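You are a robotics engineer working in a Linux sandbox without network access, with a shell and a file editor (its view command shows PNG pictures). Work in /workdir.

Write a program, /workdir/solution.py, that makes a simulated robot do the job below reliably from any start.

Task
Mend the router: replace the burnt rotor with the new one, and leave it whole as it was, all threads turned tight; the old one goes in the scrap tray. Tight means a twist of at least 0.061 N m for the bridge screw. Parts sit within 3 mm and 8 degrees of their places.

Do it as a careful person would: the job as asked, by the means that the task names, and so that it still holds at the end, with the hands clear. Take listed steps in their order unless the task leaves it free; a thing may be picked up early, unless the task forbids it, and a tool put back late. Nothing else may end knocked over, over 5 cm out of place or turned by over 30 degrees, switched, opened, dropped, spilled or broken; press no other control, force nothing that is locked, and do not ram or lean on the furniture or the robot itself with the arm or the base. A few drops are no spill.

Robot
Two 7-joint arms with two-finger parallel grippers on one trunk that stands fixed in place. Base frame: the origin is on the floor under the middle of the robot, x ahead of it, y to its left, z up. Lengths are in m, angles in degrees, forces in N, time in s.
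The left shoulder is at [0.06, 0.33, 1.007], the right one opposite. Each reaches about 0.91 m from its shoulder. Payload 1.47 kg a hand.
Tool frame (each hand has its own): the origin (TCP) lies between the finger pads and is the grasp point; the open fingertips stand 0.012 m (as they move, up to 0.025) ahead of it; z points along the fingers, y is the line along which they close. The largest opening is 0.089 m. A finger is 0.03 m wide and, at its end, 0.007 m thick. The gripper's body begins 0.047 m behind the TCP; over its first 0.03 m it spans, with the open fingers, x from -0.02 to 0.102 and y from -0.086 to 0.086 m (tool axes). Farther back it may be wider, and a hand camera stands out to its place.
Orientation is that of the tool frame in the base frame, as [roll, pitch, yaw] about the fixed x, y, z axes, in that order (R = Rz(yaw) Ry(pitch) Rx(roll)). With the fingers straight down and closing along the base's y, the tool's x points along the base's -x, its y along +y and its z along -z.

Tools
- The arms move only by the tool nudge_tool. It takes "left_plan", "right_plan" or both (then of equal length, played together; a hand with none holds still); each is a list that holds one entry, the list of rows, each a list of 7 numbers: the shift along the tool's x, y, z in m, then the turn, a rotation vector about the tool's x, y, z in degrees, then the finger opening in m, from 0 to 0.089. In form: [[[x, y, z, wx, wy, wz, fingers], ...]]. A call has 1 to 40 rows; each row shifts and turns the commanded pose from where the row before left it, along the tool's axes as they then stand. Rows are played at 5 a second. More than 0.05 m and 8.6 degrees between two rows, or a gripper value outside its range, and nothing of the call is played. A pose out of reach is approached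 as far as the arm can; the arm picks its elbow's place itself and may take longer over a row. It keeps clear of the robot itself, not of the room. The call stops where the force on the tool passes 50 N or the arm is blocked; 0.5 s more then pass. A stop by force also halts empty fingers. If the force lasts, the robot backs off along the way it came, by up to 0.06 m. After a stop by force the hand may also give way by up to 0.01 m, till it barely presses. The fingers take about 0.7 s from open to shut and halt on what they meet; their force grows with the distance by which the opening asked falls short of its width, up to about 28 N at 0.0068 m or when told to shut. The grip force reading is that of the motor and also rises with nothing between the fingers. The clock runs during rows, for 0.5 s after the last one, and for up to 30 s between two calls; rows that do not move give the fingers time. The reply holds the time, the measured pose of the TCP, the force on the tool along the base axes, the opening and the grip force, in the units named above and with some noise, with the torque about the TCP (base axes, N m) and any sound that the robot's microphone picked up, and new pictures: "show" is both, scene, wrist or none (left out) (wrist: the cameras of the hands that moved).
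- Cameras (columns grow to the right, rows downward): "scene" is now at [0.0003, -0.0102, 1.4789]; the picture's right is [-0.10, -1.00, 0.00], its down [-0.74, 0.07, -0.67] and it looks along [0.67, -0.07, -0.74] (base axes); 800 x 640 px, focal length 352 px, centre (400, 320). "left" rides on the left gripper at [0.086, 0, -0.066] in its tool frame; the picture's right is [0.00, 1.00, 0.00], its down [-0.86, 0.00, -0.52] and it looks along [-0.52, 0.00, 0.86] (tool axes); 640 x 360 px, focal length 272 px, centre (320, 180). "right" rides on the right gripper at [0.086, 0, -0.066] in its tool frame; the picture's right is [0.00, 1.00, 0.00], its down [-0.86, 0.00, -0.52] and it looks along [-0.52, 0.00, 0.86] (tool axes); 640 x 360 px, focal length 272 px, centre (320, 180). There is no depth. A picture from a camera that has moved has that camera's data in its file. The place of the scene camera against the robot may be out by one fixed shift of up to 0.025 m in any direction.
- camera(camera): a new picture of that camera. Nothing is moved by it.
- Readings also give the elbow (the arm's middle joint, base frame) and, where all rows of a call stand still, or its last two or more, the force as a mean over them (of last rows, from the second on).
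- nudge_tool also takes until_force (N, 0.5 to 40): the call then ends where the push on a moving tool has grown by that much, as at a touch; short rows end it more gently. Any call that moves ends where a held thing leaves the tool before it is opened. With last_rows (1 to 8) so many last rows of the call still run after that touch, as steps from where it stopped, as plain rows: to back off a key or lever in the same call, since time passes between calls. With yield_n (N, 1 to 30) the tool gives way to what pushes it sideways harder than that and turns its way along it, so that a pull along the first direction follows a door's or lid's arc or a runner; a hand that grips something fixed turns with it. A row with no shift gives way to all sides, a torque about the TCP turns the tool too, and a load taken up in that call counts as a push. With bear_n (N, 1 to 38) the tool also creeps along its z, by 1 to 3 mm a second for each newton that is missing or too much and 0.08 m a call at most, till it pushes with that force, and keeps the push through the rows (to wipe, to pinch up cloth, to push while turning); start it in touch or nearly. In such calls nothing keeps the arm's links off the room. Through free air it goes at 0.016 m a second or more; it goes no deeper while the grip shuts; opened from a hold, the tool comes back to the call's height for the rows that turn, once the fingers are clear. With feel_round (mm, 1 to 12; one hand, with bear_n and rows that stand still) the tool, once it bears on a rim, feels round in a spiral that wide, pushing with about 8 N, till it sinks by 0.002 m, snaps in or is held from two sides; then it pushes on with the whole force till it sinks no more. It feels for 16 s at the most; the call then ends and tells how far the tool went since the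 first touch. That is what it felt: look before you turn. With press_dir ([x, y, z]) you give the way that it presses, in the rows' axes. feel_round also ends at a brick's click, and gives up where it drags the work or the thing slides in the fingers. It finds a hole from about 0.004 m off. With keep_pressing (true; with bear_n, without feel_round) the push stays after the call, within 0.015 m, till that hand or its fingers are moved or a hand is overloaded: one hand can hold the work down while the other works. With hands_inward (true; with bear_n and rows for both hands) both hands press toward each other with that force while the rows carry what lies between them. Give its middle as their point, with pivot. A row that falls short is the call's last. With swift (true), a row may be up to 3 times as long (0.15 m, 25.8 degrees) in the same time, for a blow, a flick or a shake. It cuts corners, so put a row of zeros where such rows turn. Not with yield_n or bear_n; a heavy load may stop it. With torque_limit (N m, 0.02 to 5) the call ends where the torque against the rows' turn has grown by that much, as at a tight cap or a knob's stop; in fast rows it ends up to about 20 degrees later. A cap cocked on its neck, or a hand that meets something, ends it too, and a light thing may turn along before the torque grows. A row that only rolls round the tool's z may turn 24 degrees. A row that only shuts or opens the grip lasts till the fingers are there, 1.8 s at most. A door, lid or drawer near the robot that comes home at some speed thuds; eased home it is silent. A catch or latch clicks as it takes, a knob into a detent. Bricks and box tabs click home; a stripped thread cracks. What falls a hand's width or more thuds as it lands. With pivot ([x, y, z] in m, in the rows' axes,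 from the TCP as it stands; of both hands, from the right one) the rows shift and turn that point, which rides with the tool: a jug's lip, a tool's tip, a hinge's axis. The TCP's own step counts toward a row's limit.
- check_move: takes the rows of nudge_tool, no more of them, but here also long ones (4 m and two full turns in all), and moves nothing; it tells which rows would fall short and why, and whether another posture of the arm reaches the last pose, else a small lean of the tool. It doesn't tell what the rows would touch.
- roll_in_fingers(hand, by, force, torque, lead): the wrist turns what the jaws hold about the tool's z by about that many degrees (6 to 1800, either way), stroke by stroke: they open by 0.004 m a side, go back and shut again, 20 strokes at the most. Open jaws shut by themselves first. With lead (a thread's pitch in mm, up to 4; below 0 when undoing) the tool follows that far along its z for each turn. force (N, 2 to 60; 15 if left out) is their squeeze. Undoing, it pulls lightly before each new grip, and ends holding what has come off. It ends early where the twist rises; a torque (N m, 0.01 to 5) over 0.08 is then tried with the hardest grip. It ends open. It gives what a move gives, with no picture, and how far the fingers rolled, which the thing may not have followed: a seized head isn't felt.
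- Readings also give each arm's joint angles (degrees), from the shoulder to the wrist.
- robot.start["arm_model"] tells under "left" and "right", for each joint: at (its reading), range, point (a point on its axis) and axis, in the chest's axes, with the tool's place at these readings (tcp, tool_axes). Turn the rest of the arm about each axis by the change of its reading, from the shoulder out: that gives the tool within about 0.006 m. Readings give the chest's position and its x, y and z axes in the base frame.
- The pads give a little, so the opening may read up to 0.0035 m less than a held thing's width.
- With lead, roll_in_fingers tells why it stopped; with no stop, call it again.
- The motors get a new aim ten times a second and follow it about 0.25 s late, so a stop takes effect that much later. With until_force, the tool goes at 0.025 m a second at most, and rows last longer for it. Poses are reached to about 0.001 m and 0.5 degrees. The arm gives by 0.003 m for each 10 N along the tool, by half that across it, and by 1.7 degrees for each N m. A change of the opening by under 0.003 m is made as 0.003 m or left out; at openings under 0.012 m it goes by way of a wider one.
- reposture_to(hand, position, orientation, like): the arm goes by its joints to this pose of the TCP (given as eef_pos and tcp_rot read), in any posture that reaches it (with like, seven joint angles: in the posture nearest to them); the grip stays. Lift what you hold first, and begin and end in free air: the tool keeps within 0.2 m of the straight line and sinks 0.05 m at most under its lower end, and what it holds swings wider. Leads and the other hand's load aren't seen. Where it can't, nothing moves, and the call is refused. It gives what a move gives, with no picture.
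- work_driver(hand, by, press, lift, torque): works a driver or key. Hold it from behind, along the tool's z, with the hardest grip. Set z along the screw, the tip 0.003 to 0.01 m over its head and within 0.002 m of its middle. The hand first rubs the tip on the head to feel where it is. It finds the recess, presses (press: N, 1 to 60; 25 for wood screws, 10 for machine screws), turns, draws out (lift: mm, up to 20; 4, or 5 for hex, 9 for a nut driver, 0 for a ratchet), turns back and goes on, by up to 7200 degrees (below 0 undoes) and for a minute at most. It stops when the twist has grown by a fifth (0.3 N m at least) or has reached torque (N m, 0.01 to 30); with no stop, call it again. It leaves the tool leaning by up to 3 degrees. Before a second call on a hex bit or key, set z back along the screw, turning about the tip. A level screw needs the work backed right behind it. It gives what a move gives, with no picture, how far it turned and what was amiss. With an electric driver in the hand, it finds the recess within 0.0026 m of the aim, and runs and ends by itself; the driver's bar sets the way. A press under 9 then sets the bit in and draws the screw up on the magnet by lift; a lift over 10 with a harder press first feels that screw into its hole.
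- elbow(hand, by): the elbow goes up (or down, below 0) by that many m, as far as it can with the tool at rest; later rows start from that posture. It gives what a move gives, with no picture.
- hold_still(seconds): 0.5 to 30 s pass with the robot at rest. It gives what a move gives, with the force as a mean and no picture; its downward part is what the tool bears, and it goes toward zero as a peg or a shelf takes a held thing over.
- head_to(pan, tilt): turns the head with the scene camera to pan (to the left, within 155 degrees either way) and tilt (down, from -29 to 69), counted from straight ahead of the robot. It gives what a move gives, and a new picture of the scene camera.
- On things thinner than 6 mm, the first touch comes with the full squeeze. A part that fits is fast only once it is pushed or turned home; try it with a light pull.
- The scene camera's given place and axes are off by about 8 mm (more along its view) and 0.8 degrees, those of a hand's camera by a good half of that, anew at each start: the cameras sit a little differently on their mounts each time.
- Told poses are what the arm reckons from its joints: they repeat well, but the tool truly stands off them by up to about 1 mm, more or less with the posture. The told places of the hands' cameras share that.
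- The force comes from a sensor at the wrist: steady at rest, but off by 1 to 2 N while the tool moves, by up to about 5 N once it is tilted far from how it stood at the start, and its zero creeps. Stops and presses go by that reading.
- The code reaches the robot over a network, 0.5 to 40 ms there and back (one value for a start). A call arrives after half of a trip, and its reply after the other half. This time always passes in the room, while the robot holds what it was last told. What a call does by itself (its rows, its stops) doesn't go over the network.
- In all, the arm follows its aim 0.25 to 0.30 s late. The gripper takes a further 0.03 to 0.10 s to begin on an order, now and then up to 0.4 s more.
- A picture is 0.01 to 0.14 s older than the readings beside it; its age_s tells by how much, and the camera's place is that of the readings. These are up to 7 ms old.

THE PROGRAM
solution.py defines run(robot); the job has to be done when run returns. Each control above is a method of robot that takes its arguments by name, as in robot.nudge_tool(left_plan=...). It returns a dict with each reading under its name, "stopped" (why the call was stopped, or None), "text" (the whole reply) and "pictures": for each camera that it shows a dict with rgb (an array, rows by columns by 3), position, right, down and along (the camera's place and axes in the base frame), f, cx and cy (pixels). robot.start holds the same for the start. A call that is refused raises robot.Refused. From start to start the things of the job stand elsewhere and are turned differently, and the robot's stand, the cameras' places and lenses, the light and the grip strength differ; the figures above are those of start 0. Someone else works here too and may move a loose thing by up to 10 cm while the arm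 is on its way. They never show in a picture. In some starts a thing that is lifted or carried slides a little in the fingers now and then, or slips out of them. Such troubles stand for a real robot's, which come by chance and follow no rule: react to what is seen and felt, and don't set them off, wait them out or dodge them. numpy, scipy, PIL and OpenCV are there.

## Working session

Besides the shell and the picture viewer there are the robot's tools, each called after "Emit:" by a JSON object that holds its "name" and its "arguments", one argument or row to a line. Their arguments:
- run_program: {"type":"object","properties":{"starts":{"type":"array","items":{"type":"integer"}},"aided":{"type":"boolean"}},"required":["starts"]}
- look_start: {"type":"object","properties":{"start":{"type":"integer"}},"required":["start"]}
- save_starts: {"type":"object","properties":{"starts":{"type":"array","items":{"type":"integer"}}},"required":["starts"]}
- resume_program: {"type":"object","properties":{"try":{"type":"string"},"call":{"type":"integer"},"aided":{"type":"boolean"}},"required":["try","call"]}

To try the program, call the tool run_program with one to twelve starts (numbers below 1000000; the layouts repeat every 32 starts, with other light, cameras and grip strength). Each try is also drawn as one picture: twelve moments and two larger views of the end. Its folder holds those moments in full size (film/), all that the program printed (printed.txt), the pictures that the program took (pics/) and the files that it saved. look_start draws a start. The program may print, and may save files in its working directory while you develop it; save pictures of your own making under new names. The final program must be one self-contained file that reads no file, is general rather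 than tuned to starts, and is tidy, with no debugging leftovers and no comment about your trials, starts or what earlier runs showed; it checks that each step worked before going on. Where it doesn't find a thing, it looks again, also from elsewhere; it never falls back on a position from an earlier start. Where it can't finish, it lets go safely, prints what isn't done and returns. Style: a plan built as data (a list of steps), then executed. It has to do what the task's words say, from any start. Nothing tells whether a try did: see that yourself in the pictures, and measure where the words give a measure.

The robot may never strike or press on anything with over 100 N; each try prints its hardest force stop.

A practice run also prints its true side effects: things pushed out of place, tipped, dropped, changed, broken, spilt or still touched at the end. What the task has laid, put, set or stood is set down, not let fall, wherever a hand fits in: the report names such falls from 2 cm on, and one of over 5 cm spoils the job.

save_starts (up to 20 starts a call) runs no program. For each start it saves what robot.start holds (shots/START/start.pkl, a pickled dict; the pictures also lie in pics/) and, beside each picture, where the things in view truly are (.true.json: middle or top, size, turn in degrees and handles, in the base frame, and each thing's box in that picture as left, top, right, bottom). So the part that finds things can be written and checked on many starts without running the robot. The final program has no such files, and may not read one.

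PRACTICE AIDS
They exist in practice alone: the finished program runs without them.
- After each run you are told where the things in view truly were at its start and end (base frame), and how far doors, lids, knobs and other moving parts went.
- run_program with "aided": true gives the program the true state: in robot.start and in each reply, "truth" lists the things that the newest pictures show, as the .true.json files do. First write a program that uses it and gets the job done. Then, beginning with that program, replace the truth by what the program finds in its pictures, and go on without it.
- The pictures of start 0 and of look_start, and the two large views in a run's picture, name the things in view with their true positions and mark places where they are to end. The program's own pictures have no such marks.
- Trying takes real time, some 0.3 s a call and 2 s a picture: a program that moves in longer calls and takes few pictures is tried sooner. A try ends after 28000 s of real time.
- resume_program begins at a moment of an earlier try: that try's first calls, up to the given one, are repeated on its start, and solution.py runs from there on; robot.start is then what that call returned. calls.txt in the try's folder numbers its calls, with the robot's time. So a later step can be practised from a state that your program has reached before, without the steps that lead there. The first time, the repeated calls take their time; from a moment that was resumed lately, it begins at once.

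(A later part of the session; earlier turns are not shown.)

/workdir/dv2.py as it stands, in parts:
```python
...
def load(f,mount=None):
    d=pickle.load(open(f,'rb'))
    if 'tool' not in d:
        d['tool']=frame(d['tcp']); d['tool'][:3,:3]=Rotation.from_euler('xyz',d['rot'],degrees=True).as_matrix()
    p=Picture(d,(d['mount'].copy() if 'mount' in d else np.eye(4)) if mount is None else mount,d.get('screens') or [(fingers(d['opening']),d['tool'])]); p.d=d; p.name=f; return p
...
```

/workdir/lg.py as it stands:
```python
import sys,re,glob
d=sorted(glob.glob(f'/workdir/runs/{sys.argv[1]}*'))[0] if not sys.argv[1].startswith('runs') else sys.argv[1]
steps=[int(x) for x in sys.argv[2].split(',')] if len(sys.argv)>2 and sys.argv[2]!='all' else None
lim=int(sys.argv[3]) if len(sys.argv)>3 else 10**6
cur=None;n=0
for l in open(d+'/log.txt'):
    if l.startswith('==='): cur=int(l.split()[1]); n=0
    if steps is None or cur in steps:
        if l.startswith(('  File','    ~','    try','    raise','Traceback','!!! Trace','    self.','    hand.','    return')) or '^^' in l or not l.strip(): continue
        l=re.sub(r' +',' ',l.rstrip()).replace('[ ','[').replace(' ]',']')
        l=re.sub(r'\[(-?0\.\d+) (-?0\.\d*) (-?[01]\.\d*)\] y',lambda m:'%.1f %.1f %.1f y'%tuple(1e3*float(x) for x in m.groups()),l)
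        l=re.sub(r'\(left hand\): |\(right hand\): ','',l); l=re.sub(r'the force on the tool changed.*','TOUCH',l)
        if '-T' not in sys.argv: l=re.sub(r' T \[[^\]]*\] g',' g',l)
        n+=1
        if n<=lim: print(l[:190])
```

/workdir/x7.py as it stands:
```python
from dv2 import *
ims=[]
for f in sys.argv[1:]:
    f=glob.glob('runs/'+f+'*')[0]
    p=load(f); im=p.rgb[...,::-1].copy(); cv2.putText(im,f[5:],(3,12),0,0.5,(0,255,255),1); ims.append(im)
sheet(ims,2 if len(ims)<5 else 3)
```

```bash
cd /workdir && grep -H -E "GAP|support release|HELD|GRASP" runs/038_start{45,48,50}/log.txt | sed 's/runs.038_//; s/.log.txt: */ /' | cut -c1-130
```

```text
start45 GRASP cap [-0.66 0.00 40.51 | -0.00 -180.00 -0.00] mount [0.07 -0.31 -0.41 | 0.00 0.00 0.00]
start45 HELD cap change [-0.00 -0.00 -0.29 | -0.00 0.23 0.00] 
start45 support release 0.50 
start45 GRASP bridge [-0.28 0.00 29.75 | 0.00 179.80 0.00] mount [0.07 1.00 -1.16 | 0.00 0.00 0.00]
start45 GRASP bridge [-0.28 0.00 29.37 | 0.00 179.88 0.00] mount [-0.06 -0.42 -0.58 | 0.00 0.00 0.00]
start45 HELD bridge change [0.03 -0.00 -0.20 | -0.00 2.64 0.00] 
start45 support release 0.57 
start45 GRASP brush ring [0.05 0.00 30.25 | -0.00 -179.90 -0.00] mount [0.07 1.94 0.54 | 0.00 0.00 0.00]
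start45 HELD brush ring change [0.00 -0.00 -0.29 | 0.00 0.85 -0.00] 
start45 support release 0.66 
start45 GRASP burnt rotor [0.14 0.00 107.75 | -0.00 -179.90 -0.00] mount [0.03 1.64 -1.70 | 0.00 0.00 0.00]
start45 HELD burnt rotor change [0.00 0.00 0.18 | 0.00 0.49 0.00] 
start45 GRASP new rotor [0.71 0.00 109.65 | 126.98 -126.98 -0.66] mount [-0.27 0.20 -1.19 | 0.00 0.00 0.00]
start45 HELD new rotor change [0.00 0.00 0.25 | 0.11 0.00 -0.00] 
start45 HELD new rotor change [0.00 0.01 0.39 | 0.20 -0.00 -0.00] 
start45 support release 0.34 
start45 GRASP brush ring [1.71 0.00 31.93 | -0.00 -179.40 -0.00] mount [0.12 1.71 -1.32 | 0.00 0.00 0.00]
start45 HELD brush ring change [-0.01 -0.00 0.10 | 0.00 0.52 -0.00] 
start45 HELD brush ring change [-0.02 -0.00 0.49 | -0.00 0.88 -0.00] 
start45 support release 0.54 
start45 GRASP bridge [1.63 0.00 29.63 | -0.00 -179.40 -0.00] mount [-0.17 0.61 -1.94 | 0.00 0.00 0.00]
start45 HELD bridge change [-0.00 0.00 -0.14 | -0.00 -0.49 -0.00] 
start45 HELD bridge change [0.00 0.00 -0.39 | 0.00 0.16 -0.00] 
start45 support release 0.36 
start45 GAP 7.70
start45 GAP 0.00
start45 GAP 4.40
start45 GAP 4.40
start45 GAP -0.10
start45 GRASP driver [-28.63 0.00 86.96 | 0.00 159.80 0.00] mount [0.00 0.00 0.00 | 0.00 0.00 0.00]
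start45 support release 0.47 
start45 GRASP cap [0.26 0.00 39.21 | 0.00 180.00 0.00] mount [0.10 -0.07 0.64 | 0.00 0.00 0.00]
start45 HELD cap change [0.00 -0.00 -0.04 | 0.00 0.00 0.00] 
start45 support release 0.47 
start48 GRASP cap [0.52 0.00 40.64 | -0.00 -180.00 -0.00] mount [0.04 1.04 1.08 | 0.00 0.00 0.00]
start48 HELD cap change [0.00 0.00 0.20 | -0.00 -0.29 0.00] 
start48 support release 0.50 
start48 GRASP bridge [0.06 0.00 30.05 | 0.00 179.90 0.00] mount [0.07 0.88 1.97 | 0.00 0.00 0.00]
start48 HELD bridge change [0.00 0.00 -0.22 | -0.00 -1.06 -0.00] 
start48 support release 0.54 
start48 GRASP brush ring [-0.05 0.00 30.55 | 0.00 179.90 0.00] mount [-1.39 1.29 1.48 | 0.00 0.00 0.00]
start48 HELD brush ring change [-0.00 0.00 -0.33 | -0.00 0.62 -0.00] 
start48 support release 0.67 
start48 GRASP burnt rotor [-0.44 0.00 107.95 | 0.00 179.80 0.00] mount [0.01 -0.48 -0.44 | 0.00 0.00 0.00]
start48 HELD burnt rotor change [0.00 -0.00 -0.95 | 0.00 0.97 -0.00] 
start48 GRASP new rotor [36.36 0.00 101.86 | -114.52 -114.52 23.51] mount [0.55 -0.32 1.31 | 0.00 0.00 0.00]
start48 HELD new rotor change [-0.00 -0.02 0.15 | -0.74 -0.00 0.00] 
start48 HELD new rotor change [0.00 -0.02 0.02 | -0.81 -0.00 -0.00] 
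start48 support release 0.45 
start48 GRASP brush ring [2.00 0.00 32.03 | -0.00 -179.40 -0.00] mount [-0.33 1.58 1.22 | 0.00 0.00 0.00]
start48 HELD brush ring change [-0.02 0.00 0.18 | 0.00 0.75 0.00] 
start48 support release 0.52 
start48 GRASP bridge [2.37 0.00 30.23 | -0.00 -179.40 -0.00] mount [-0.52 0.90 0.56 | 0.00 0.00 0.00]
start48 HELD bridge change [0.00 0.00 0.13 | -0.00 -0.04 -0.00] 
start48 support release 0.37 
start48 GAP 4.50
start48 GAP -0.30
start48 GAP 4.20
start48 GAP 4.10
start48 GAP -0.70
start48 GRASP driver [-28.63 0.00 86.89 | 0.00 160.00 0.00] mount [0.00 0.00 0.00 | 0.00 0.00 0.00]
start50 GRASP cap [0.13 0.00 40.46 | -0.00 -179.80 -0.00] mount [-0.25 -0.05 0.21 | -0.00 0.00 0.00]
start50 HELD cap change [-0.00 0.00 0.20 | -0.00 0.09 0.00] 
start50 support release 0.53 
start50 GRASP bridge [-0.04 0.00 29.95 | -0.00 -180.00 -0.00] mount [-0.41 -0.08 -0.50 | -0.00 0.00 0.00]
start50 HELD bridge change [-0.00 0.00 -0.94 | 0.00 -2.18 0.00] 
start50 support release 0.64 
start50 GRASP brush ring [-0.50 0.00 30.75 | -0.00 -179.90 -0.00] mount [-0.36 1.11 2.46 | -0.00 0.00 0.00]
start50 HELD brush ring change [-0.01 -0.00 -0.15 | 0.00 1.17 -0.00] 
start50 support release 0.67 
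start50 GRASP burnt rotor [-0.03 0.00 108.45 | -0.00 -179.90 -0.00] mount [-0.29 -0.93 -0.00 | -0.00 0.00 0.00]
start50 HELD burnt rotor change [-0.01 -0.00 -0.67 | 0.00 1.30 -0.00] 
start50 GRASP new rotor [0.80 0.00 109.15 | 127.13 -127.13 -0.33] mount [-0.32 0.15 0.99 | -0.00 0.00 0.00]
start50 HELD new rotor change [-0.00 -0.01 -0.36 | -0.31 -0.00 -0.00] 
start50 HELD new rotor change [-0.00 0.02 0.48 | 0.79 0.00 -0.00] 
start50 support release 0.44 
start50 GRASP brush ring [1.10 0.00 31.44 | -0.00 -179.70 -0.00] mount [-0.61 0.97 0.72 | -0.00 0.00 0.00]
start50 HELD brush ring change [-0.01 0.00 0.19 | -0.00 0.61 -0.00] 
start50 support release 0.56 
start50 GRASP bridge [0.71 0.00 30.15 | -0.00 -179.70 -0.00] mount [-0.33 -0.38 -0.21 | -0.00 0.00 0.00]
start50 HELD bridge change [0.00 0.00 -0.48 | -0.00 -0.36 -0.00] 
start50 support release 0.46 
start50 GAP 4.90
start50 GAP -0.20
start50 GAP 4.50
start50 GAP -0.40
start50 GRASP driver [-28.81 0.00 86.31 | 0.00 159.90 0.00] mount [0.00 0.00 0.00 | 0.00 0.00 0.00]
start50 support release 0.42 
start50 GRASP cap [-1.34 0.00 40.14 | 0.00 179.80 0.00] mount [0.22 -3.89 -1.07 | -0.00 0.00 0.00]
start50 HELD cap change [-0.00 -0.00 -0.56 | -0.00 0.04 0.00] 
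start50 HELD cap change [-0.00 0.00 0.29 | -0.00 0.47 0.00] 
start50 HELD cap change [-0.00 0.00 -0.44 | -0.00 0.65 -0.00] 
start50 HELD cap change [-0.00 0.00 -0.32 | -0.00 0.54 -0.00] 
start50 HELD cap change [-0.00 0.00 -0.56 | -0.00 0.71 -0.00] 
start50 HELD cap change [-0.00 -0.00 -1.05 | 0.00 1.08 -0.00] 
start50 HELD cap change [-0.01 -0.00 0.29 | 0.00 1.99 -0.00] 
start50 HELD cap change [-0.00 -0.00 -0.81 | -0.00 0.27 0.00] 
start50 HELD cap change [-0.00 -0.00 -0.84 | -0.00 0.30 -0.00] 
start50 HELD cap change [-0.00 -0.00 -1.20 | 0.00 0.13 -0.00] 
start50 HELD cap change [-0.00 0.00 -1.21 | -0.00 0.33 0.00] 
start50 HELD cap change [-0.00 -0.00 -0.95 | 0.00 1.42 -0.00] 
start50 HELD cap change [-0.00 0.00 -0.56 | 0.00 0.63 0.00] 
start50 HELD cap change [-0.00 0.00 -0.99 | -0.00 0.37 -0.00] 
start50 HELD cap change [0.00 -0.00 -1.67 | -0.00 -0.93 0.00] TAKEN
start50 HELD cap change [0.00 0.00 -0.53 | 0.00 -0.14 -0.00] 
start50 HELD cap change [0.02 0.00 0.04 | 0.00 -0.78 -0.00] 
start50 HELD cap change [0.01 -0.00 -0.20 | -0.00 -0.24 -0.00] 
start50 HELD cap change [-0.06 -0.00 0.69 | 0.00 1.78 -0.00] 
start50 HELD cap change [-0.05 0.00 0.83 | 0.00 1.53 -0.00] 
start50 HELD cap change [0.02 0.00 -0.20 | -0.00 -0.60 -0.00] 
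start50 HELD cap change [-0.08 -0.00 0.86 | -0.00 2.51 -0.00] 
start50 HELD cap change [-0.01 0.00 -0.43 | -0.00 0.38 -0.00] 
start50 HELD cap change [-0.04 -0.00 -1.21 | -0.00 1.17 -0.00] 
start50 HELD cap change [0.00 -0.00 -0.22 | -0.00 -0.15 -0.00] 
start50 HELD cap change [0.01 -0.00 -0.25 | 0.00 -0.29 0.00] 
start50 HELD cap change [0.01 0.00 0.07 | 0.00 -0.20 -0.00] 
start50 HELD cap change [0.02 0.00 -0.20 | -0.00 -0.48 -0.00] 
start50 HELD cap change [-0.01 -0.00 -0.59 | 0.00 0.21 0.00] 
start50 HELD cap change [-0.01 -0.00 -0.26 | -0.00 0.17 -0.00] 
start50 HELD cap change [-0.02 -0.00 -0.50 | -0.00 0.48 -0.00] 
start50 HELD cap change [-0.00 -0.00 -0.08 | 0.00 0.08 -0.00] 
start50 HELD cap change [-0.03 -0.00 -0.79 | 0.00 0.79 0.00] 
start50 HELD cap change [-0.01 0.00 -0.59 | 0.00 0.37 -0.00] 
start50 HELD cap change [0.01 -0.00 0.22 | -0.00 -0.30 0.00] 
start50 HELD cap change [0.00 -0.00 0.07 | -0.00 -0.10 0.00] 
start50 HELD cap change [-0.04 0.00 0.78 | -0.00 1.29 0.00] 
start50 HELD cap change [-0.05 -0.00 0.90 | 0.00 1.71 0.00] 
start50 HELD cap change [-0.03 -0.00 0.58 | 0.00 0.97 0.00] 
start50 HELD cap change [-0.01 -0.00 0.66 | 0.00 0.47 -0.00] 
start50 HELD cap change [-0.01 0.00 0.51 | -0.00 0.31 0.00] 
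start50 HELD cap change [-0.03 0.00 -0.16 | -0.00 1.07 -0.00] 
start50 HELD cap change [-0.02 -0.00 0.13 | -0.00 0.66 0.00] 
start50 HELD cap change [-0.04 -0.00 -0.36 | 0.00 1.21 -0.00] 
start50 HELD cap change [-0.01 -0.00 0.54 | 0.00 0.29 -0.00] 
start50 HELD cap change [-0.02 0.00 0.36 | -0.00 0.62 -0.00] 
start50 HELD cap change [-0.03 -0.00 -0.16 | -0.00 0.86 -0.00] 
start50 HELD cap change [-0.04 0.00 -0.12 | 0.00 1.17 -0.00] 
start50 HELD cap change [-0.02 -0.00 0.38 | 0.00 0.55 -0.00] 
start50 HELD cap change [-0.02 -0.00 0.10 | -0.00 0.65 -0.00] 
start50 HELD cap change [-0.02 -0.00 0.46 | 0.00 0.76 0.00] 
start50 HELD cap change [-0.02 -0.00 0.26 | 0.00 0.68 0.00] 
start50 HELD cap change [-0.02 0.00 0.36 | -0.00 0.72 0.00] 
start50 HELD cap change [-0.05 0.00 -0.24 | -0.00 1.57 -0.00] 
start50 HELD cap change [-0.03 -0.00 0.39 | -0.00 0.87 0.00] 
start50 HELD cap change [-0.02 -0.00 0.33 | -0.00 0.60 0.00] 
start50 HELD cap change [-0.03 -0.00 0.30 | -0.00 0.94 0.00] 
start50 HELD cap change [-0.04 0.00 0.25 | -0.00 1.20 -0.00] 
start50 HELD cap change [-0.03 -0.00 0.40 | 0.00 0.98 0.00] 
start50 HELD cap change [-0.03 -0.00 0.65 | 0.00 0.93 0.00] 
start50 HELD cap change [-0.04 -0.00 0.42 | 0.00 1.14 -0.00] 
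start50 HELD cap change [-0.04 0.00 0.83 | -0.00 1.25 -0.00] 
start50 HELD cap change [-0.03 -0.00 0.36 | 0.00 1.08 0.00] 
start50 HELD cap change [-0.04 -0.00 0.51 | 0.00 1.41 0.00] 
start50 HELD cap change [-0.05 -0.00 0.29 | 0.00 1.59 0.00] 
start50 HELD cap change [-0.04 0.00 0.64 | -0.00 1.37 -0.00] 
start50 HELD cap change [-0.04 0.00 1.21 | -0.00 1.16 0.00] 
start50 HELD cap change [-0.06 0.00 0.31 | 0.00 1.82 -0.00] 
start50 HELD cap change [-0.04 0.00 0.75 | -0.00 1.29 0.00] 
start50 HELD cap change [-0.05 -0.00 0.40 | -0.00 1.53 0.00] 
start50 HELD cap change [-0.04 -0.00 0.74 | 0.00 1.38 0.00] 
start50 HELD cap change [-0.05 -0.00 0.54 | -0.00 1.61 -0.00] 
start50 HELD cap change [-0.05 0.00 0.69 | 0.00 1.53 0.00] 
start50 HELD cap change [-0.04 0.00 0.54 | -0.00 1.38 0.00] 
start50 HELD cap change [-0.04 -0.00 0.81 | 0.00 1.31 -0.00] 
start50 HELD cap change [-0.06 -0.00 0.38 | 0.00 1.90 0.00] 
start50 HELD cap change [-0.05 0.00 0.80 | -0.00 1.49 0.00] 
start50 HELD cap change [-0.05 0.00 0.50 | -0.00 1.72 0.00] 
start50 HELD cap change [-0.06 0.00 0.10 | 0.00 1.94 0.00] 
start50 HELD cap change [-0.05 -0.00 0.55 | -0.00 1.72 -0.00] 
start50 HELD cap change [-0.00 -0.00 -7.81 | 0.00 0.10 0.00] 
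start50 HELD cap change [-0.06 -0.00 0.70 | 0.00 1.81 0.00] 
start50 HELD cap change [-0.06 0.00 0.08 | -0.00 2.00 -0.00] 
start50 HELD cap change [-0.07 0.00 1.01 | -0.00 2.12 0.00] 
start50 HELD cap change [-0.07 -0.00 0.59 | -0.00 2.32 -0.00] 
start50 HELD cap change [-0.04 -0.00 0.71 | -0.00 1.28 0.00] 
start50 HELD cap change [-0.08 -0.00 0.61 | -0.00 2.55 -0.00] 
start50 HELD cap change [-0.08 0.00 1.10 | -0.00 2.46 0.00] 
start50 HELD cap change [-0.02 -0.00 -13.70 | 0.00 0.51 -0.00] TAKEN
start50 support release 0.50 
```

```bash
cd /workdir && python lg.py 038_start50 17 90 | cut -c1-150
```

```text
=== 17 put the cap on (call 319, t 1015)
 320 1022.1 withdraw.move r n34 299.4 -460.1 1079.7 y0 l0 e [-0.6 -0.1 -0.3] F [-0.4 0.3 0.5] g 0.042
 321 1027.3 travel.move l n23 447.7 113.2 950.5 y99 l0 e [0.4 -0.5 0.5] F [0.1 0.4 0.] g 0.0863
 picture p17_037.pkl
 find cap ('[447.39 113.72 739.95 | 0.00 0.00 -4.22]', 'support 0.63') 0.3s
 323 1029.2 take.move l n5 446.3 114.2 855.8 y99 l0 e [-1. 0.5 1.2] F [-0.1 0. 0.5] g 0.0863
 picture p17_038.pkl
 find cap None 0.1s
!!! Trouble('the cap has gone')
 325 1032.0 back_off.feel l n10 446.6 113.6 895.0 y99 l0 e [-0.7 -0.1 0.4] F [0.4 0.2 0.1] g 0.0863
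=== 17 put the cap on (call 325, t 1032)
 326 1036.1 look_round.move l n18 368.0 99.2 956.3 y10 l25 e [-0.5 -0.6 1.4] F [0.4 0.3 0.] g 0.0863
 picture p17_039.pkl
 328 1040.2 look_round.move l n17 447.3 113.2 956.3 y100 l0 e [0. -0.5 1.4] F [0. -0.1 0.2] g 0.0863
 picture p17_040.pkl
 330 1043.6 look_round.move l n14 447.7 113.3 955.9 y190 l0 e [0.4 -0.4 1.] F [0.3 0. -0.1] g 0.0863
 picture p17_041.pkl
 332 1047.4 look_round.move l n16 435.1 182.7 956.0 y280 l20 e [-0. 0.1 1.] F [0.7 -0.1 0.] g 0.0863
 picture p17_042.pkl
 find cap ('[447.62 113.88 739.95 | 0.00 0.00 2.01]', 'support 0.57') 1.7s
 find cap ('[449.61 85.35 772.95 | 6.08 -124.41 -124.41]', 'support 0.24') 8.0s
 support locate 0.57 [447.62 113.88 739.95 | 0.00 0.00 2.01]
 support locate 0.22 [449.61 85.35 772.95 | 6.08 -124.41 -124.41]
 support locate 0.20 [598.69 -6.11 819.95 | 0.00 0.00 99.02]
 support locate 0.57 [447.64 113.92 740.53 | 0.03 -0.01 2.01]
 support locate 0.23 [452.13 83.01 770.44 | 7.51 -125.69 -121.84]
 support locate 0.20 [603.48 -6.46 816.97 | -1.42 -0.43 99.01]
 334 1066.3 travel.move l n38 447.3 113.5 950.5 y2 l0 e [-0.3 -0.4 0.5] F [0.3 0.1 0.1] g 0.0863
 picture p17_043.pkl
 find cap ('[447.37 113.91 739.95 | 0.00 0.00 2.87]', 'support 0.57') 0.3s
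 336 1068.2 take.move l n5 447.2 114.1 853.8 y2 l0 e [-0.4 0.2 0.2] F [0.4 0. 0.4] g 0.0863
 picture p17_044.pkl
 find cap ('[443.02 115.41 739.95 | 0.00 0.00 2.33]', 'support 0.26') 0.1s
 338 1069.3 take.move l n2 442.0 115.7 851.4 y2 l0 e [-1. 0.3 0.9] F [-0.1 0.2 0.2] g 0.0863
 339 1074.7 grasp.feel l n24 442.0 115.9 780.3 y2 l0 e [-1. 0.5 0.3] F [-0.1 0.5 -0.3] g 0.0863
 340 1076.5 grasp.fingers l n4 441.8 115.9 780.1 y2 l0 e [-1.2 0.5 0.1] F [0.3 0.2 0.3] g 0.0655
 T router cap [(0.447, 0.116, 0.778, -81.0, 0)]
 picture p17_045.pkl
 GRASP cap [-1.34 0.00 40.14 | 0.00 179.80 0.00] mount [0.22 -3.89 -1.07 | -0.00 0.00 0.00]
 342 1080.1 lift.feel l n15 442.4 115.8 840.9 y2 l0 e [-0.6 0.4 1.] F [0. -0.1 -0.7] g 0.0655
 T router cap [(0.448, 0.116, 0.839, -81.0, 0)]
 343 1081.9 travel.move l n6 442.9 115.3 950.5 y2 l0 e [-0.1 -0.1 0.3] F [0.2 0.1 -0.6] g 0.0655
 T router cap [(0.448, 0.116, 0.948, -81.0, 0)]
 344 1086.5 travel.move l n20 599.1 -6.6 949.4 y99 l-0 e [0.2 0.7 -0.8] F [0.3 0. -0.7] g 0.0655
 T router cap [(0.598, -0.001, 0.947, 16.0, 0)]
 T bridge screw [(0.602, -0.029, 0.854, 43.0, 0)]
 picture p17_046.pkl
 support look_in_hand 0.41
 support look_in_hand 0.41
 HELD cap change [-0.00 -0.00 -0.56 | -0.00 0.04 0.00]
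 346 1088.0 put_in.move l n4 598.8 -7.4 924.8 y99 l-0 e [-0.1 -0.1 -0.3] F [0.7 -0.1 -0.1] g 0.0655
 T router cap [(0.598, -0.002, 0.922, 16.0, 0)]
 347 1093.3 put_in.feel l n40 599.4 -7.5 903.7 y99 l-0 e [0.5 -0.2 50.6] F [0.1 -0.6 0.8] g 0.0655 24 TOUCH
 T router cap [(0.598, -0.002, 0.902, 16.0, 1)]
 picture p17_047.pkl
 support look_in_hand 0.39
 support look_in_hand 0.35
 HELD cap change [-0.00 0.00 0.29 | -0.00 0.47 0.00]
 MISSED [-0.22 -0.14 45.61]
 349 1094.7 put_in.move l n3 599.0 -6.4 907.3 y99 l-0 e [0.3 0.2 0.6] F [0.1 0. -0.7] g 0.0655
 T router cap [(0.598, -0.001, 0.905, 16.0, 1)]
 350 1096.1 put_in.feel l n40 599.0 -6.6 904.6 y99 l-0 e [0.3 0. 51.5] F [0.3 -0.4 -0.1] g 0.0655 5 TOUCH
 T router cap [(0.598, -0.001, 0.903, 16.0, 1)]
 picture p17_048.pkl
 support look_in_hand 0.35
 support look_in_hand 0.34
 HELD cap change [-0.00 0.00 -0.44 | -0.00 0.65 -0.00]
 MISSED [0.73 0.12 46.51]
 352 1097.5 put_in.move l n3 599.1 -7.8 908.2 y99 l-0 e [0.3 0.3 0.6] F [0. 0.2 -0.5] g 0.0655
 T router cap [(0.598, -0.002, 0.906, 16.0, 1)]
 353 1100.2 put_in.feel l n40 599.1 -8.2 899.9 y99 l-0 e [0.3 -0.1 46.8] F [0.2 0.1 0.4] g 0.0655 11 TOUCH
 T router cap [(0.598, -0.003, 0.898, 16.0, 1)]
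 picture p17_049.pkl
 support look_in_hand 0.40
 support look_in_hand 0.39
 HELD cap change [-0.00 0.00 -0.32 | -0.00 0.54 -0.00]
 MISSED [-0.86 0.27 41.81]
 355 1101.5 put_in.move l n3 598.4 -7.6 903.0 y99 l-0 e [0.1 -0.3 0.1] F [1.7 -1.7 -0.3] g 0.0655
 T router cap [(0.597, -0.002, 0.901, 16.0, 1)]
 356 1103.0 put_in.feel l n40 598.8 -7.3 901.1 y99 l-0 e [0.5 0. 48.] F [0.2 -0.7 0.8] g 0.0655 5 TOUCH
 T router cap [(0.598, -0.002, 0.899, 16.0, 1)]
 picture p17_050.pkl
 support look_in_hand 0.38
 support look_in_hand 0.38
 HELD cap change [-0.00 0.00 -0.56 | -0.00 0.71 -0.00]
 MISSED [-0.14 0.42 43.]
 358 1104.3 put_in.move l n3 599.1 -7.0 904.5 y99 l-0 e [-0.2 -0.3 0.4] F [0.9 -1.5 0.6] g 0.0655
 T router cap [(0.598, -0.001, 0.902, 16.0, 1)]
 359 1105.5 put_in.feel l n40 599.2 -6.4 903.9 y99 l-0 e [-0.1 0.3 50.8] F [0.4 -0.7 0.4] g 0.0655 3 TOUCH
 T router cap [(0.598, 0.0, 0.901, 16.0, 2)]
 picture p17_051.pkl
 support look_in_hand 0.35
 support look_in_hand 0.31
 HELD cap change [-0.00 -0.00 -1.05 | 0.00 1.08 -0.00]
 MISSED [1.04 -0.25 45.81]
 361 1106.9 put_in.move l n3 599.3 -7.2 907.6 y99 l-0 e [-0.2 -0.1 0.7] F [0.2 0.1 -0.4] g 0.0655
 T router cap [(0.598, -0.001, 0.905, 16.0, 2)]
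 362 1109.7 put_in.feel l n40 600.0 -7.6 899.3 y99 l-0 e [0.5 -0.5 46.2] F [0.4 -0.4 0.5] g 0.0655 11 TOUCH
 T router cap [(0.599, -0.001, 0.897, 16.0, 2)]
 picture p17_052.pkl
=== 17 put the cap on (call 437, t 1188)
 438 1189.6 travel.move l n4 597.8 -6.2 952.3 y99 l-0 e [-0.1 0.5 0.5] F [0.6 0.4 -0.3] g 0.0655
 T router cap [(0.597, 0.001, 0.95, 15.0, 5)]
 439 1191.1 travel.move l n4 599.6 -7.7 951.9 y99 l-0 e [0.7 -0.4 0.1] F [1. 0. -0.4] g 0.0655
 T router cap [(0.598, -0.001, 0.95, 15.0, 6)]
 picture p17_077.pkl
 support look_in_hand 0.32
 support look_in_hand 0.32
 HELD cap change [-0.00 -0.00 -0.08 | 0.00 0.08 -0.00]
 441 1192.6 put_in.move l n4 599.0 -7.6 926.3 y99 l-0 e [0.1 -0.3 -0.5] F [0.6 0.3 -0.8] g 0.0655
 T router cap [(0.598, -0.001, 0.924, 15.0, 6)]
 442 1199.8 put_in.feel l n40 598.6 -7.9 896.3 y99 l-0 e [-0.3 -0.6 41.5] F [0.3 -0.5 0.9] g 0.0655 33 TOUCH
 T router cap [(0.598, -0.001, 0.894, 15.0, 6)]
 picture p17_078.pkl
 support look_in_hand 0.33
 support look_in_hand 0.33
 HELD cap change [-0.03 -0.00 -0.79 | 0.00 0.79 0.00]
 MISSED [-0.34 0.66 36.54]
 444 1201.2 put_in.move l n3 598.8 -6.9 899.3 y99 l-0 e [-0.5 -0. -0.] F [0.5 -0.1 -0.4] g 0.0655
 T router cap [(0.598, 0.0, 0.897, 15.0, 6)]
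 445 1203.0 put_in.feel l n40 599.5 -7.4 896.3 y99 l-0 e [0.2 -0.5 41.5] F [-0.1 -1.6 1.3] g 0.0655 7 TOUCH
 T router cap [(0.598, 0.0, 0.894, 15.0, 6)]
 picture p17_079.pkl
 support look_in_hand 0.33
 support look_in_hand 0.33
 HELD cap change [-0.01 0.00 -0.59 | 0.00 0.37 -0.00]
 MISSED [-0.13 -0.31 36.54]
 447 1204.3 put_in.move l n3 598.8 -6.2 899.0 y99 l-0 e [-0.2 0.2 -0.3] F [0.5 0. -0.4] g 0.0655
 T router cap [(0.597, 0.001, 0.897, 15.0, 6)]
 448 1205.8 put_in.feel l n40 599.1 -6.8 896.9 y99 l-0 e [0.1 -0.4 42.1] F [0.3 -0.7 0.3] g 0.0655 5 TOUCH
 T router cap [(0.598, 0.0, 0.895, 15.0, 6)]
 picture p17_080.pkl
 support look_in_hand 0.31
 support look_in_hand 0.31
 HELD cap change [0.01 -0.00 0.22 | -0.00 -0.30 0.00]
 MISSED [0.67 -0.01 37.14]
 450 1207.1 put_in.move l n3 598.7 -7.5 900.3 y99 l-0 e [-0.5 0.5 0.4] F [0.5 0. -0.2] g 0.0655
 T router cap [(0.597, 0.0, 0.898, 15.0, 6)]
 451 1209.5 put_in.feel l n40 599.2 -8.4 892.5 y99 l-0 e [-0. -0.4 37.7] F [1.3 -1. -0.2] g 0.0655 9 TOUCH
 T router cap [(0.598, -0.001, 0.89, 15.0, 6)]
 picture p17_081.pkl
 support look_in_hand 0.31
 support look_in_hand 0.30
 HELD cap change [0.00 -0.00 0.07 | -0.00 -0.10 0.00]
 MISSED [-0.93 0.14 32.74]
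 453 1210.9 put_in.move l n3 598.7 -6.6 896.8 y99 l-0 e [0.1 0.1 1.3] F [0.3 -0.9 0.4] g 0.0655
 T router cap [(0.598, 0.0, 0.895, 15.0, 6)]
 454 1212.1 put_in.feel l n40 599.3 -7.2 896.3 y99 l-0 e [0.7 -0.5 41.5] F [0.9 -1.2 0.7] g 0.0655 4 TOUCH
 T router cap [(0.598, 0.0, 0.894, 15.0, 6)]
 picture p17_082.pkl
 support look_in_hand 0.32
 support look_in_hand 0.33
 HELD cap change [-0.04 0.00 0.78 | -0.00 1.29 0.00]
 MISSED [0.24 -0.14 36.54]
 456 1213.5 put_in.move l n3 598.2 -5.9 899.5 y99 l-0 e [-0.5 -0.3 0.2] F [0.9 -1.2 -0.3] g 0.0655
 T router cap [(0.597, 0.001, 0.897, 15.0, 6)]
 457 1215.1 put_in.feel l n40 598.7 -6.2 896.7 y99 l-0 e [0. -0.6 41.9] F [0.8 -0.1 0.8] g 0.0655 5 TOUCH
 T router cap [(0.597, 0.001, 0.894, 15.0, 6)]
 picture p17_083.pkl
 support look_in_hand 0.33
 support look_in_hand 0.33
 HELD cap change [-0.05 -0.00 0.90 | 0.00 1.71 0.00]
 MISSED [1.32 0.29 36.94]
 459 1216.5 put_in.move l n3 599.3 -7.2 900.0 y99 l-0 e [-0.4 0.5 0.3] F [0.6 -0.3 -0.4] g 0.0655
 T router cap [(0.598, 0.0, 0.898, 15.0, 6)]
 460 1219.4 put_in.feel l n40 599.8 -8.4 889.4 y99 l-0 e [0.1 -0.7 34.6] F [0.5 -0.9 0.] g 0.0655 12 TOUCH
 T router cap [(0.599, -0.001, 0.887, 15.0, 6)]
 picture p17_084.pkl
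 support look_in_hand 0.31
 support look_in_hand 0.31
 HELD cap change [-0.03 -0.00 0.58 | 0.00 0.97 0.00]
 MISSED [-1.02 -0.45 29.64]
 462 1220.8 put_in.move l n3 598.5 -8.3 892.6 y99 l-0 e [0.3 -1.7 0.2] F [2.4 -2.6 -0.8] g 0.0655
 T router cap [(0.597, -0.001, 0.89, 15.0, 6)]
 463 1222.3 put_in.feel l n38 598.3 -8.5 890.8 y99 l-0 e [0.1 -1.9 36.] F [1. -2.7 -1.3] g 0.0655 5 TOUCH
 T router cap [(0.597, -0.001, 0.889, 15.0, 7)]
 picture p17_085.pkl
 support look_in_hand 0.32
 support look_in_hand 0.31
 HELD cap change [-0.01 -0.00 0.66 | 0.00 0.47 -0.00]
 MISSED [-1.18 0.9 31.03]
 465 1223.6 put_in.move l n3 597.6 -8.2 894.5 y99 l-0 e [-0.5 -2.2 0.7] F [0.5 -3.4 -1.1] g 0.0655
 T router cap [(0.596, -0.001, 0.892, 16.0, 7)]
 466 1225.3 put_in.feel l n40 598.2 -8.1 892.9 y99 l-0 e [0.1 -2.1 38.1] F [2.3 -3.4 -1.5] g 0.0655 6 TOUCH
 T router cap [(0.597, -0.001, 0.891, 16.0, 7)]
 picture p17_086.pkl
 support look_in_hand 0.30
 support look_in_hand 0.29
 HELD cap change [-0.01 0.00 0.51 | -0.00 0.31 0.00]
 MISSED [-0.91 1.02 33.13]
=== 17 put the cap on (call 507, t 1269)
 508 1270.3 travel.move l n4 600.0 -4.2 950.7 y99 l-1 e [0.7 3.4 -1.1] F [0.4 0. -0.4] g 0.0655
 T router cap [(0.599, 0.003, 0.948, 15.0, 7)]
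 509 1271.4 travel.move l n3 599.2 -7.1 951.8 y99 l-1 e [-0.1 0.5 -0.] F [0.3 -0.2 -0.5] g 0.0655
 T router cap [(0.598, 0.0, 0.949, 15.0, 8)]
 510 1272.8 travel.move l n4 599.2 -7.1 951.7 y99 l-0 e [0.3 0.2 -0.1] F [0.3 0.1 -0.4] g 0.0655
 T router cap [(0.598, 0.0, 0.949, 15.0, 7)]
 picture p17_099.pkl
 support look_in_hand 0.33
 support look_in_hand 0.31
 HELD cap change [-0.05 0.00 -0.24 | -0.00 1.57 -0.00]
 512 1274.3 put_in.move l n4 598.9 -7.0 926.5 y99 l-0 e [0. 0.3 -0.3] F [0.9 -0.2 -0.5] g 0.0655
 T router cap [(0.598, 0.0, 0.924, 15.0, 7)]
 513 1283.3 put_in.feel l n40 599.2 -8.5 887.5 y99 l-0 e [0.3 -1.2 32.7] F [1. -1.2 0.3] g 0.0655 40 TOUCH
 T router cap [(0.598, -0.001, 0.885, 15.0, 7)]
 picture p17_100.pkl
 support look_in_hand 0.30
 support look_in_hand 0.28
 HELD cap change [-0.03 -0.00 0.39 | -0.00 0.87 0.00]
 MISSED [-1.32 -0.36 27.73]
 515 1284.6 put_in.move l n3 599.4 -7.8 890.3 y99 l-0 e [0.8 -1. -0.2] F [0.7 -1.7 -0.5] g 0.0655
 T router cap [(0.598, -0.001, 0.888, 15.0, 7)]
 516 1285.6 put_in.feel l n36 599.6 -7.8 890.2 y99 l-0 e [1. -1. 35.4] F [0.7 -1.1 -0.3] g 0.0655 2 TOUCH
 picture p17_101.pkl
 support look_in_hand 0.28
 support look_in_hand 0.28
 HELD cap change [-0.02 -0.00 0.33 | -0.00 0.60 0.00]
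 MISSED [-0.69 -0.86 30.43]
 518 1286.9 put_in.move l n3 598.5 -7.8 892.9 y99 l-0 e [0.2 -1.2 -0.3] F [0.7 -2.5 -0.7] g 0.0655
 T router cap [(0.597, -0.001, 0.891, 15.0, 7)]
 519 1288.5 put_in.feel l n39 599.2 -7.8 892.0 y99 l-0 e [0.9 -1.2 37.2] F [0.6 -1.5 0.5] g 0.0655 5 TOUCH
 T router cap [(0.598, -0.001, 0.889, 15.0, 7)]
 picture p17_102.pkl
 support look_in_hand 0.31
 support look_in_hand 0.29
 HELD cap change [-0.03 -0.00 0.30 | -0.00 0.94 0.00]
 MISSED [-0.63 -0.47 32.23]
 521 1289.8 put_in.move l n3 598.0 -7.7 894.1 y99 l-0 e [-0. -1.5 -0.9] F [1.3 -2.6 -1.1] g 0.0655
 T router cap [(0.597, 0.0, 0.892, 15.0, 7)]
 522 1291.3 put_in.feel l n40 598.7 -7.6 892.9 y99 l-0 e [0.7 -1.4 38.1] F [1.4 -3.1 -0.9] g 0.0655 5 TOUCH
 T router cap [(0.597, 0.0, 0.89, 15.0, 7)]
 picture p17_103.pkl
 support look_in_hand 0.32
 support look_in_hand 0.30
 HELD cap change [-0.04 0.00 0.25 | -0.00 1.20 -0.00]
 MISSED [-0.43 -0.01 33.13]
 524 1292.7 put_in.move l n3 598.2 -5.7 896.6 y99 l-0 e [0.3 0. 0.7] F [0.9 -1.7 0.4] g 0.0655
 T router cap [(0.597, 0.001, 0.894, 15.0, 7)]
 525 1293.8 put_in.feel l n40 598.3 -5.9 896.3 y99 l-0 e [0.4 -0.2 41.5] F [0.9 -0.9 0.6] g 0.0655 3 TOUCH
 picture p17_104.pkl
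 support look_in_hand 0.33
 support look_in_hand 0.31
 HELD cap change [-0.03 -0.00 0.40 | 0.00 0.98 0.00]
 MISSED [1.39 0.05 36.54]
 527 1295.2 put_in.move l n3 598.3 -6.0 899.3 y99 l-0 e [0.3 0.1 0.] F [0.3 0. -0.2] g 0.0655
 T router cap [(0.597, 0.001, 0.897, 15.0, 7)]
 528 1297.1 put_in.feel l n40 598.5 -6.9 895.7 y99 l-0 e [0.5 -0.8 40.9] F [0.7 -0.8 0.8] g 0.0655 7 TOUCH
 T router cap [(0.597, 0.0, 0.893, 15.0, 7)]
 picture p17_105.pkl
 support look_in_hand 0.33
 support look_in_hand 0.30
 HELD cap change [-0.03 -0.00 0.65 | 0.00 0.93 0.00]
 MISSED [0.37 0.08 35.93]
 530 1298.4 put_in.move l n3 598.7 -5.6 898.2 y99 l-0 e [0.1 0.4 -0.5] F [0.4 0.2 -0.5] g 0.0655
 T router cap [(0.597, 0.002, 0.896, 15.0, 7)]
 531 1300.2 put_in.feel l n40 599.1 -6.7 895.5 y99 l-0 e [0.5 -0.7 40.7] F [0.3 -0.6 0.6] g 0.0655 6 TOUCH
 T router cap [(0.598, 0.001, 0.893, 15.0, 7)]
 picture p17_106.pkl
 support look_in_hand 0.33
 support look_in_hand 0.31
 HELD cap change [-0.04 -0.00 0.42 | 0.00 1.14 -0.00]
 MISSED [0.47 -0.54 35.73]
 533 1301.5 put_in.move l n3 598.1 -6.4 898.3 y99 l-0 e [0.5 0.4 -0.2] F [0.7 -0.2 -0.5] g 0.0655
 T router cap [(0.597, 0.001, 0.896, 15.0, 7)]
 534 1302.8 put_in.feel l n40 597.5 -6.3 895.8 y99 l-0 e [-0.1 0.5 41.] F [0.6 -0.1 -0.3] g 0.0655 4 TOUCH
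 T router cap [(0.596, 0.001, 0.894, 15.0, 7)]
 picture p17_107.pkl
 support look_in_hand 0.32
 support look_in_hand 0.30
 HELD cap change [-0.04 0.00 0.83 | -0.00 1.25 -0.00]
 MISSED [1.19 0.98 36.04]
 536 1304.2 put_in.move l n3 598.0 -7.6 898.8 y99 l-0 e [0.2 -0.3 -0.] F [0.7 0. -0.9] g 0.0655
 T router cap [(0.597, 0.0, 0.896, 15.0, 7)]
 537 1306.8 put_in.feel l n40 598.2 -8.1 891.2 y99 l-0 e [0.4 -0.8 36.4] F [1.2 -0.9 -0.6] g 0.0655 10 TOUCH
 T router cap [(0.597, -0.001, 0.889, 15.0, 7)]
 picture p17_108.pkl
 support look_in_hand 0.31
 support look_in_hand 0.30
 HELD cap change [-0.03 -0.00 0.36 | 0.00 1.08 0.00]
 MISSED [-0.77 0.57 31.43]
=== 17 put the cap on (call 554, t 1327)
 555 1328.1 travel.move l n4 598.6 -4.0 949.8 y99 l-1 e [0. 3.6 -2.] F [0.3 -0.1 -0.7] g 0.0655
 T router cap [(0.597, 0.003, 0.947, 15.0, 8)]
 556 1329.2 travel.move l n3 598.8 -7.7 951.6 y99 l-1 e [0.2 -0.1 -0.2] F [0.2 0.3 -0.9] g 0.0655
 T router cap [(0.598, 0.0, 0.949, 15.0, 8)]
 557 1330.6 travel.move l n4 598.9 -7.7 951.6 y99 l-0 e [0. -0.4 -0.2] F [0.2 0.1 -0.9] g 0.0655
 picture p17_113.pkl
 support look_in_hand 0.33
 support look_in_hand 0.30
 HELD cap change [-0.06 0.00 0.31 | 0.00 1.82 -0.00]
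 559 1332.1 put_in.move l n4 598.8 -7.2 926.9 y99 l-0 e [-0.1 0.1 0.1] F [0.7 -0.1 -0.4] g 0.0655
 T router cap [(0.598, 0.0, 0.924, 15.0, 8)]
 560 1340.7 put_in.feel l n40 599.2 -8.1 887.3 y99 l-0 e [0.3 -0.8 32.5] F [0.7 -0.4 0.1] g 0.0655
 T bridge screw [(0.602, -0.029, 0.854, 44.0, 0)]
 T router cap [(0.598, -0.001, 0.885, 15.0, 8)]
 561 1342.0 put_in.feel l n32 599.3 -8.7 886.1 y99 l-0 e [0.4 -1.4 31.3] F [1.2 -1. -0.6] g 0.0655 4 TOUCH
 T router cap [(0.598, -0.001, 0.883, 16.0, 8)]
 picture p17_114.pkl
 support look_in_hand 0.31
 support look_in_hand 0.29
 HELD cap change [-0.04 0.00 0.75 | -0.00 1.29 0.00]
 MISSED [-1.39 -0.12 26.34]
 563 1343.3 put_in.move l n3 598.9 -7.9 889.3 y99 l-0 e [0.2 -1.2 0.2] F [2.5 -2.6 -1.] g 0.0655
 T router cap [(0.598, 0.0, 0.887, 16.0, 8)]
 564 1344.6 put_in.feel l n35 599.6 -7.9 888.8 y99 l-0 e [0.9 -1.2 34.] F [0.7 -0.6 -0.1] g 0.0655 4 TOUCH
 T router cap [(0.598, 0.0, 0.886, 15.0, 8)]
 picture p17_115.pkl
 support look_in_hand 0.31
 support look_in_hand 0.29
 HELD cap change [-0.05 -0.00 0.40 | -0.00 1.53 0.00]
 MISSED [-0.86 -0.54 29.03]
 566 1345.9 put_in.move l n3 598.5 -7.8 891.5 y99 l-0 e [0.1 -1.6 -0.3] F [1.1 -2.4 -0.6] g 0.0655
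 T router cap [(0.597, 0.0, 0.889, 15.0, 8)]
 567 1347.5 put_in.feel l n38 599.3 -7.7 890.2 y99 l-0 e [0.9 -1.5 35.4] F [0.9 -1.5 0.4] g 0.0655 5 TOUCH
 T router cap [(0.598, 0.0, 0.888, 16.0, 8)]
 picture p17_116.pkl
 support look_in_hand 0.31
 support look_in_hand 0.27
 HELD cap change [-0.04 -0.00 0.74 | 0.00 1.38 0.00]
 MISSED [-0.69 -0.35 30.43]
 569 1348.8 put_in.move l n3 598.3 -7.5 892.4 y99 l-0 e [0.1 -1.6 -0.8] F [1.8 -3.6 -1.5] g 0.0655
 T router cap [(0.597, 0.0, 0.89, 15.0, 8)]
 570 1350.2 put_in.feel l n39 598.6 -7.4 892.1 y99 l-0 e [0.4 -1.5 37.3] F [1. -2.4 0.1] g 0.0655 4 TOUCH
 picture p17_117.pkl
 support look_in_hand 0.31
 support look_in_hand 0.29
 HELD cap change [-0.05 -0.00 0.54 | -0.00 1.61 -0.00]
 MISSED [-0.29 0.36 32.33]
 572 1351.5 put_in.move l n3 598.1 -7.2 894.5 y99 l-0 e [-0.4 -1.7 -0.6] F [1.8 -3.8 -1.4] g 0.0655
 T router cap [(0.597, 0.0, 0.892, 15.0, 8)]
 573 1352.7 put_in.feel l n40 598.2 -7.0 894.3 y99 l-0 e [-0.3 -1.5 39.5] F [0.9 -2.6 -0.7] g 0.0655 3 TOUCH
 picture p17_118.pkl
 support look_in_hand 0.32
 support look_in_hand 0.30
 HELD cap change [-0.05 0.00 0.69 | 0.00 1.53 0.00]
 MISSED [-0.05 0.62 34.53]
 575 1354.0 put_in.move l n3 598.9 -5.3 897.3 y99 l-0 e [0.1 -0.1 0.] F [1. -0.9 0.4] g 0.0655
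 T router cap [(0.598, 0.002, 0.895, 15.0, 8)]
 576 1355.3 put_in.feel l n40 599.4 -5.5 895.9 y99 l-0 e [0.6 -0.3 41.1] F [0.5 0.1 0.5] g 0.0655 4 TOUCH
 T router cap [(0.598, 0.002, 0.893, 15.0, 8)]
 picture p17_119.pkl
 support look_in_hand 0.30
 support look_in_hand 0.28
 HELD cap change [-0.04 0.00 0.54 | -0.00 1.38 0.00]
 MISSED [1.61 -0.58 36.13]
 578 1356.7 put_in.move l n3 599.5 -5.3 898.4 y99 l-0 e [0.8 0.4 -0.5] F [0.4 0.3 -0.4] g 0.0655
 T router cap [(0.598, 0.002, 0.896, 15.0, 8)]
 579 1358.0 put_in.feel l n40 598.7 -5.6 896.6 y99 l-0 e [-0. 0.1 41.8] F [0.3 -0.1 0.] g 0.0655 4 TOUCH
 T router cap [(0.597, 0.002, 0.894, 15.0, 8)]
 picture p17_120.pkl
 support look_in_hand 0.31
 support look_in_hand 0.28
 HELD cap change [-0.04 -0.00 0.81 | 0.00 1.31 -0.00]
 MISSED [1.7 0.2 36.84]
 581 1359.4 put_in.move l n3 598.7 -6.6 899.8 y99 l-0 e [-0.3 -0.4 0.2] F [0.2 0. -0.3] g 0.0655
 T router cap [(0.597, 0.001, 0.897, 15.0, 8)]
 582 1361.5 put_in.feel l n40 598.7 -7.3 894.7 y99 l-0 e [-0.3 -1.1 39.9] F [0.4 -1.6 -0.5] g 0.0655 8 TOUCH
 T router cap [(0.598, 0.0, 0.892, 15.0, 8)]
 picture p17_121.pkl
 support look_in_hand 0.33
 support look_in_hand 0.30
 HELD cap change [-0.06 -0.00 0.38 | 0.00 1.90 0.00]
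 MISSED [-0.06 0.46 34.94]
 584 1362.8 put_in.move l n3 599.0 -6.0 897.6 y99 l-0 e [-0.2 -0.2 -0.1] F [0.7 -0.3 -0.5] g 0.0655
 T router cap [(0.598, 0.001, 0.895, 15.0, 8)]
 585 1364.7 put_in.feel l n40 599.7 -6.8 894.8 y99 l-0 e [0.5 -1. 40.] F [1.3 -0.7 0.3] g 0.0655 6 TOUCH
 T router cap [(0.598, 0.001, 0.892, 15.0, 8)]
 picture p17_122.pkl
 support look_in_hand 0.29
 support look_in_hand 0.28
```

```bash
cd /workdir && python x7.py 038_start50/p17_037 038_start50/p17_038 038_start50/p17_044 038_start48/p14_036
```

```text
(no output)
```

View /workdir/v/a.jpg

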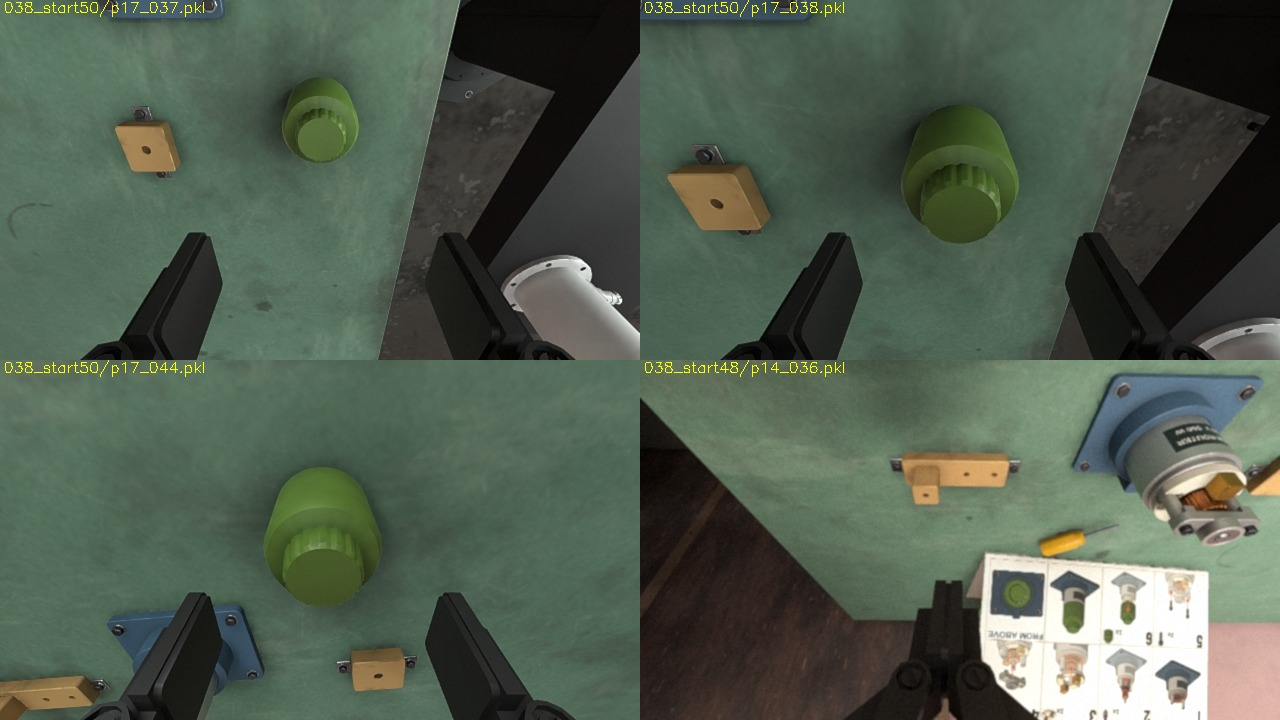

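```bash
cd /workdir && python - <<'E'
import json,glob,numpy as np
rows=[]
for d in sorted(glob.glob('shots/*'),key=lambda s:int(s.split('/')[1])):
    T={}
    for f in glob.glob(d+'/pics/*.true.json'):
        j=json.load(open(f))
        for t in (j if isinstance(j,list) else j.get('things',j.get('truth',[]))): T.setdefault(t['name'],t)
    if d.endswith('/0'): print({k:{a:b for a,b in v.items() if a not in('box','name')} for k,v in T.items()})
    c=T.get('router cap'); l=T.get('leaflet')
    if c and l:
        rows.append((int(d.split('/')[1]),*(np.array(l.get('centre',l.get('top')))-np.array(c['centre'])*[1,1,0]).round(3),l.get('yaw'),l.get('tilt')))
for r in rows[:32]: print(*r)
E
```

```text
{'new rotor': {'centre': [0.631, 0.18, 0.8], 'size': [0.035, 0.035, 0.12], 'yaw': 177.0, 'tilt': 0, 'foot_top_z': [0.74, 0.86]}, 'router cap': {'centre': [0.649, -0.006, 0.856], 'size': [0.066, 0.066, 0.076], 'yaw': -81.0, 'tilt': 0, 'foot_top_z': [0.818, 0.894]}, 'scrap tray inside': {'top': [0.553, -0.302, 0.744], 'size': [0.16, 0.08], 'yaw': -63.0}, 'scrap tray': {'centre': [0.553, -0.302, 0.754], 'size': [0.17, 0.09, 0.028], 'yaw': -63.0, 'tilt': 0, 'foot_top_z': [0.74, 0.768]}}
```

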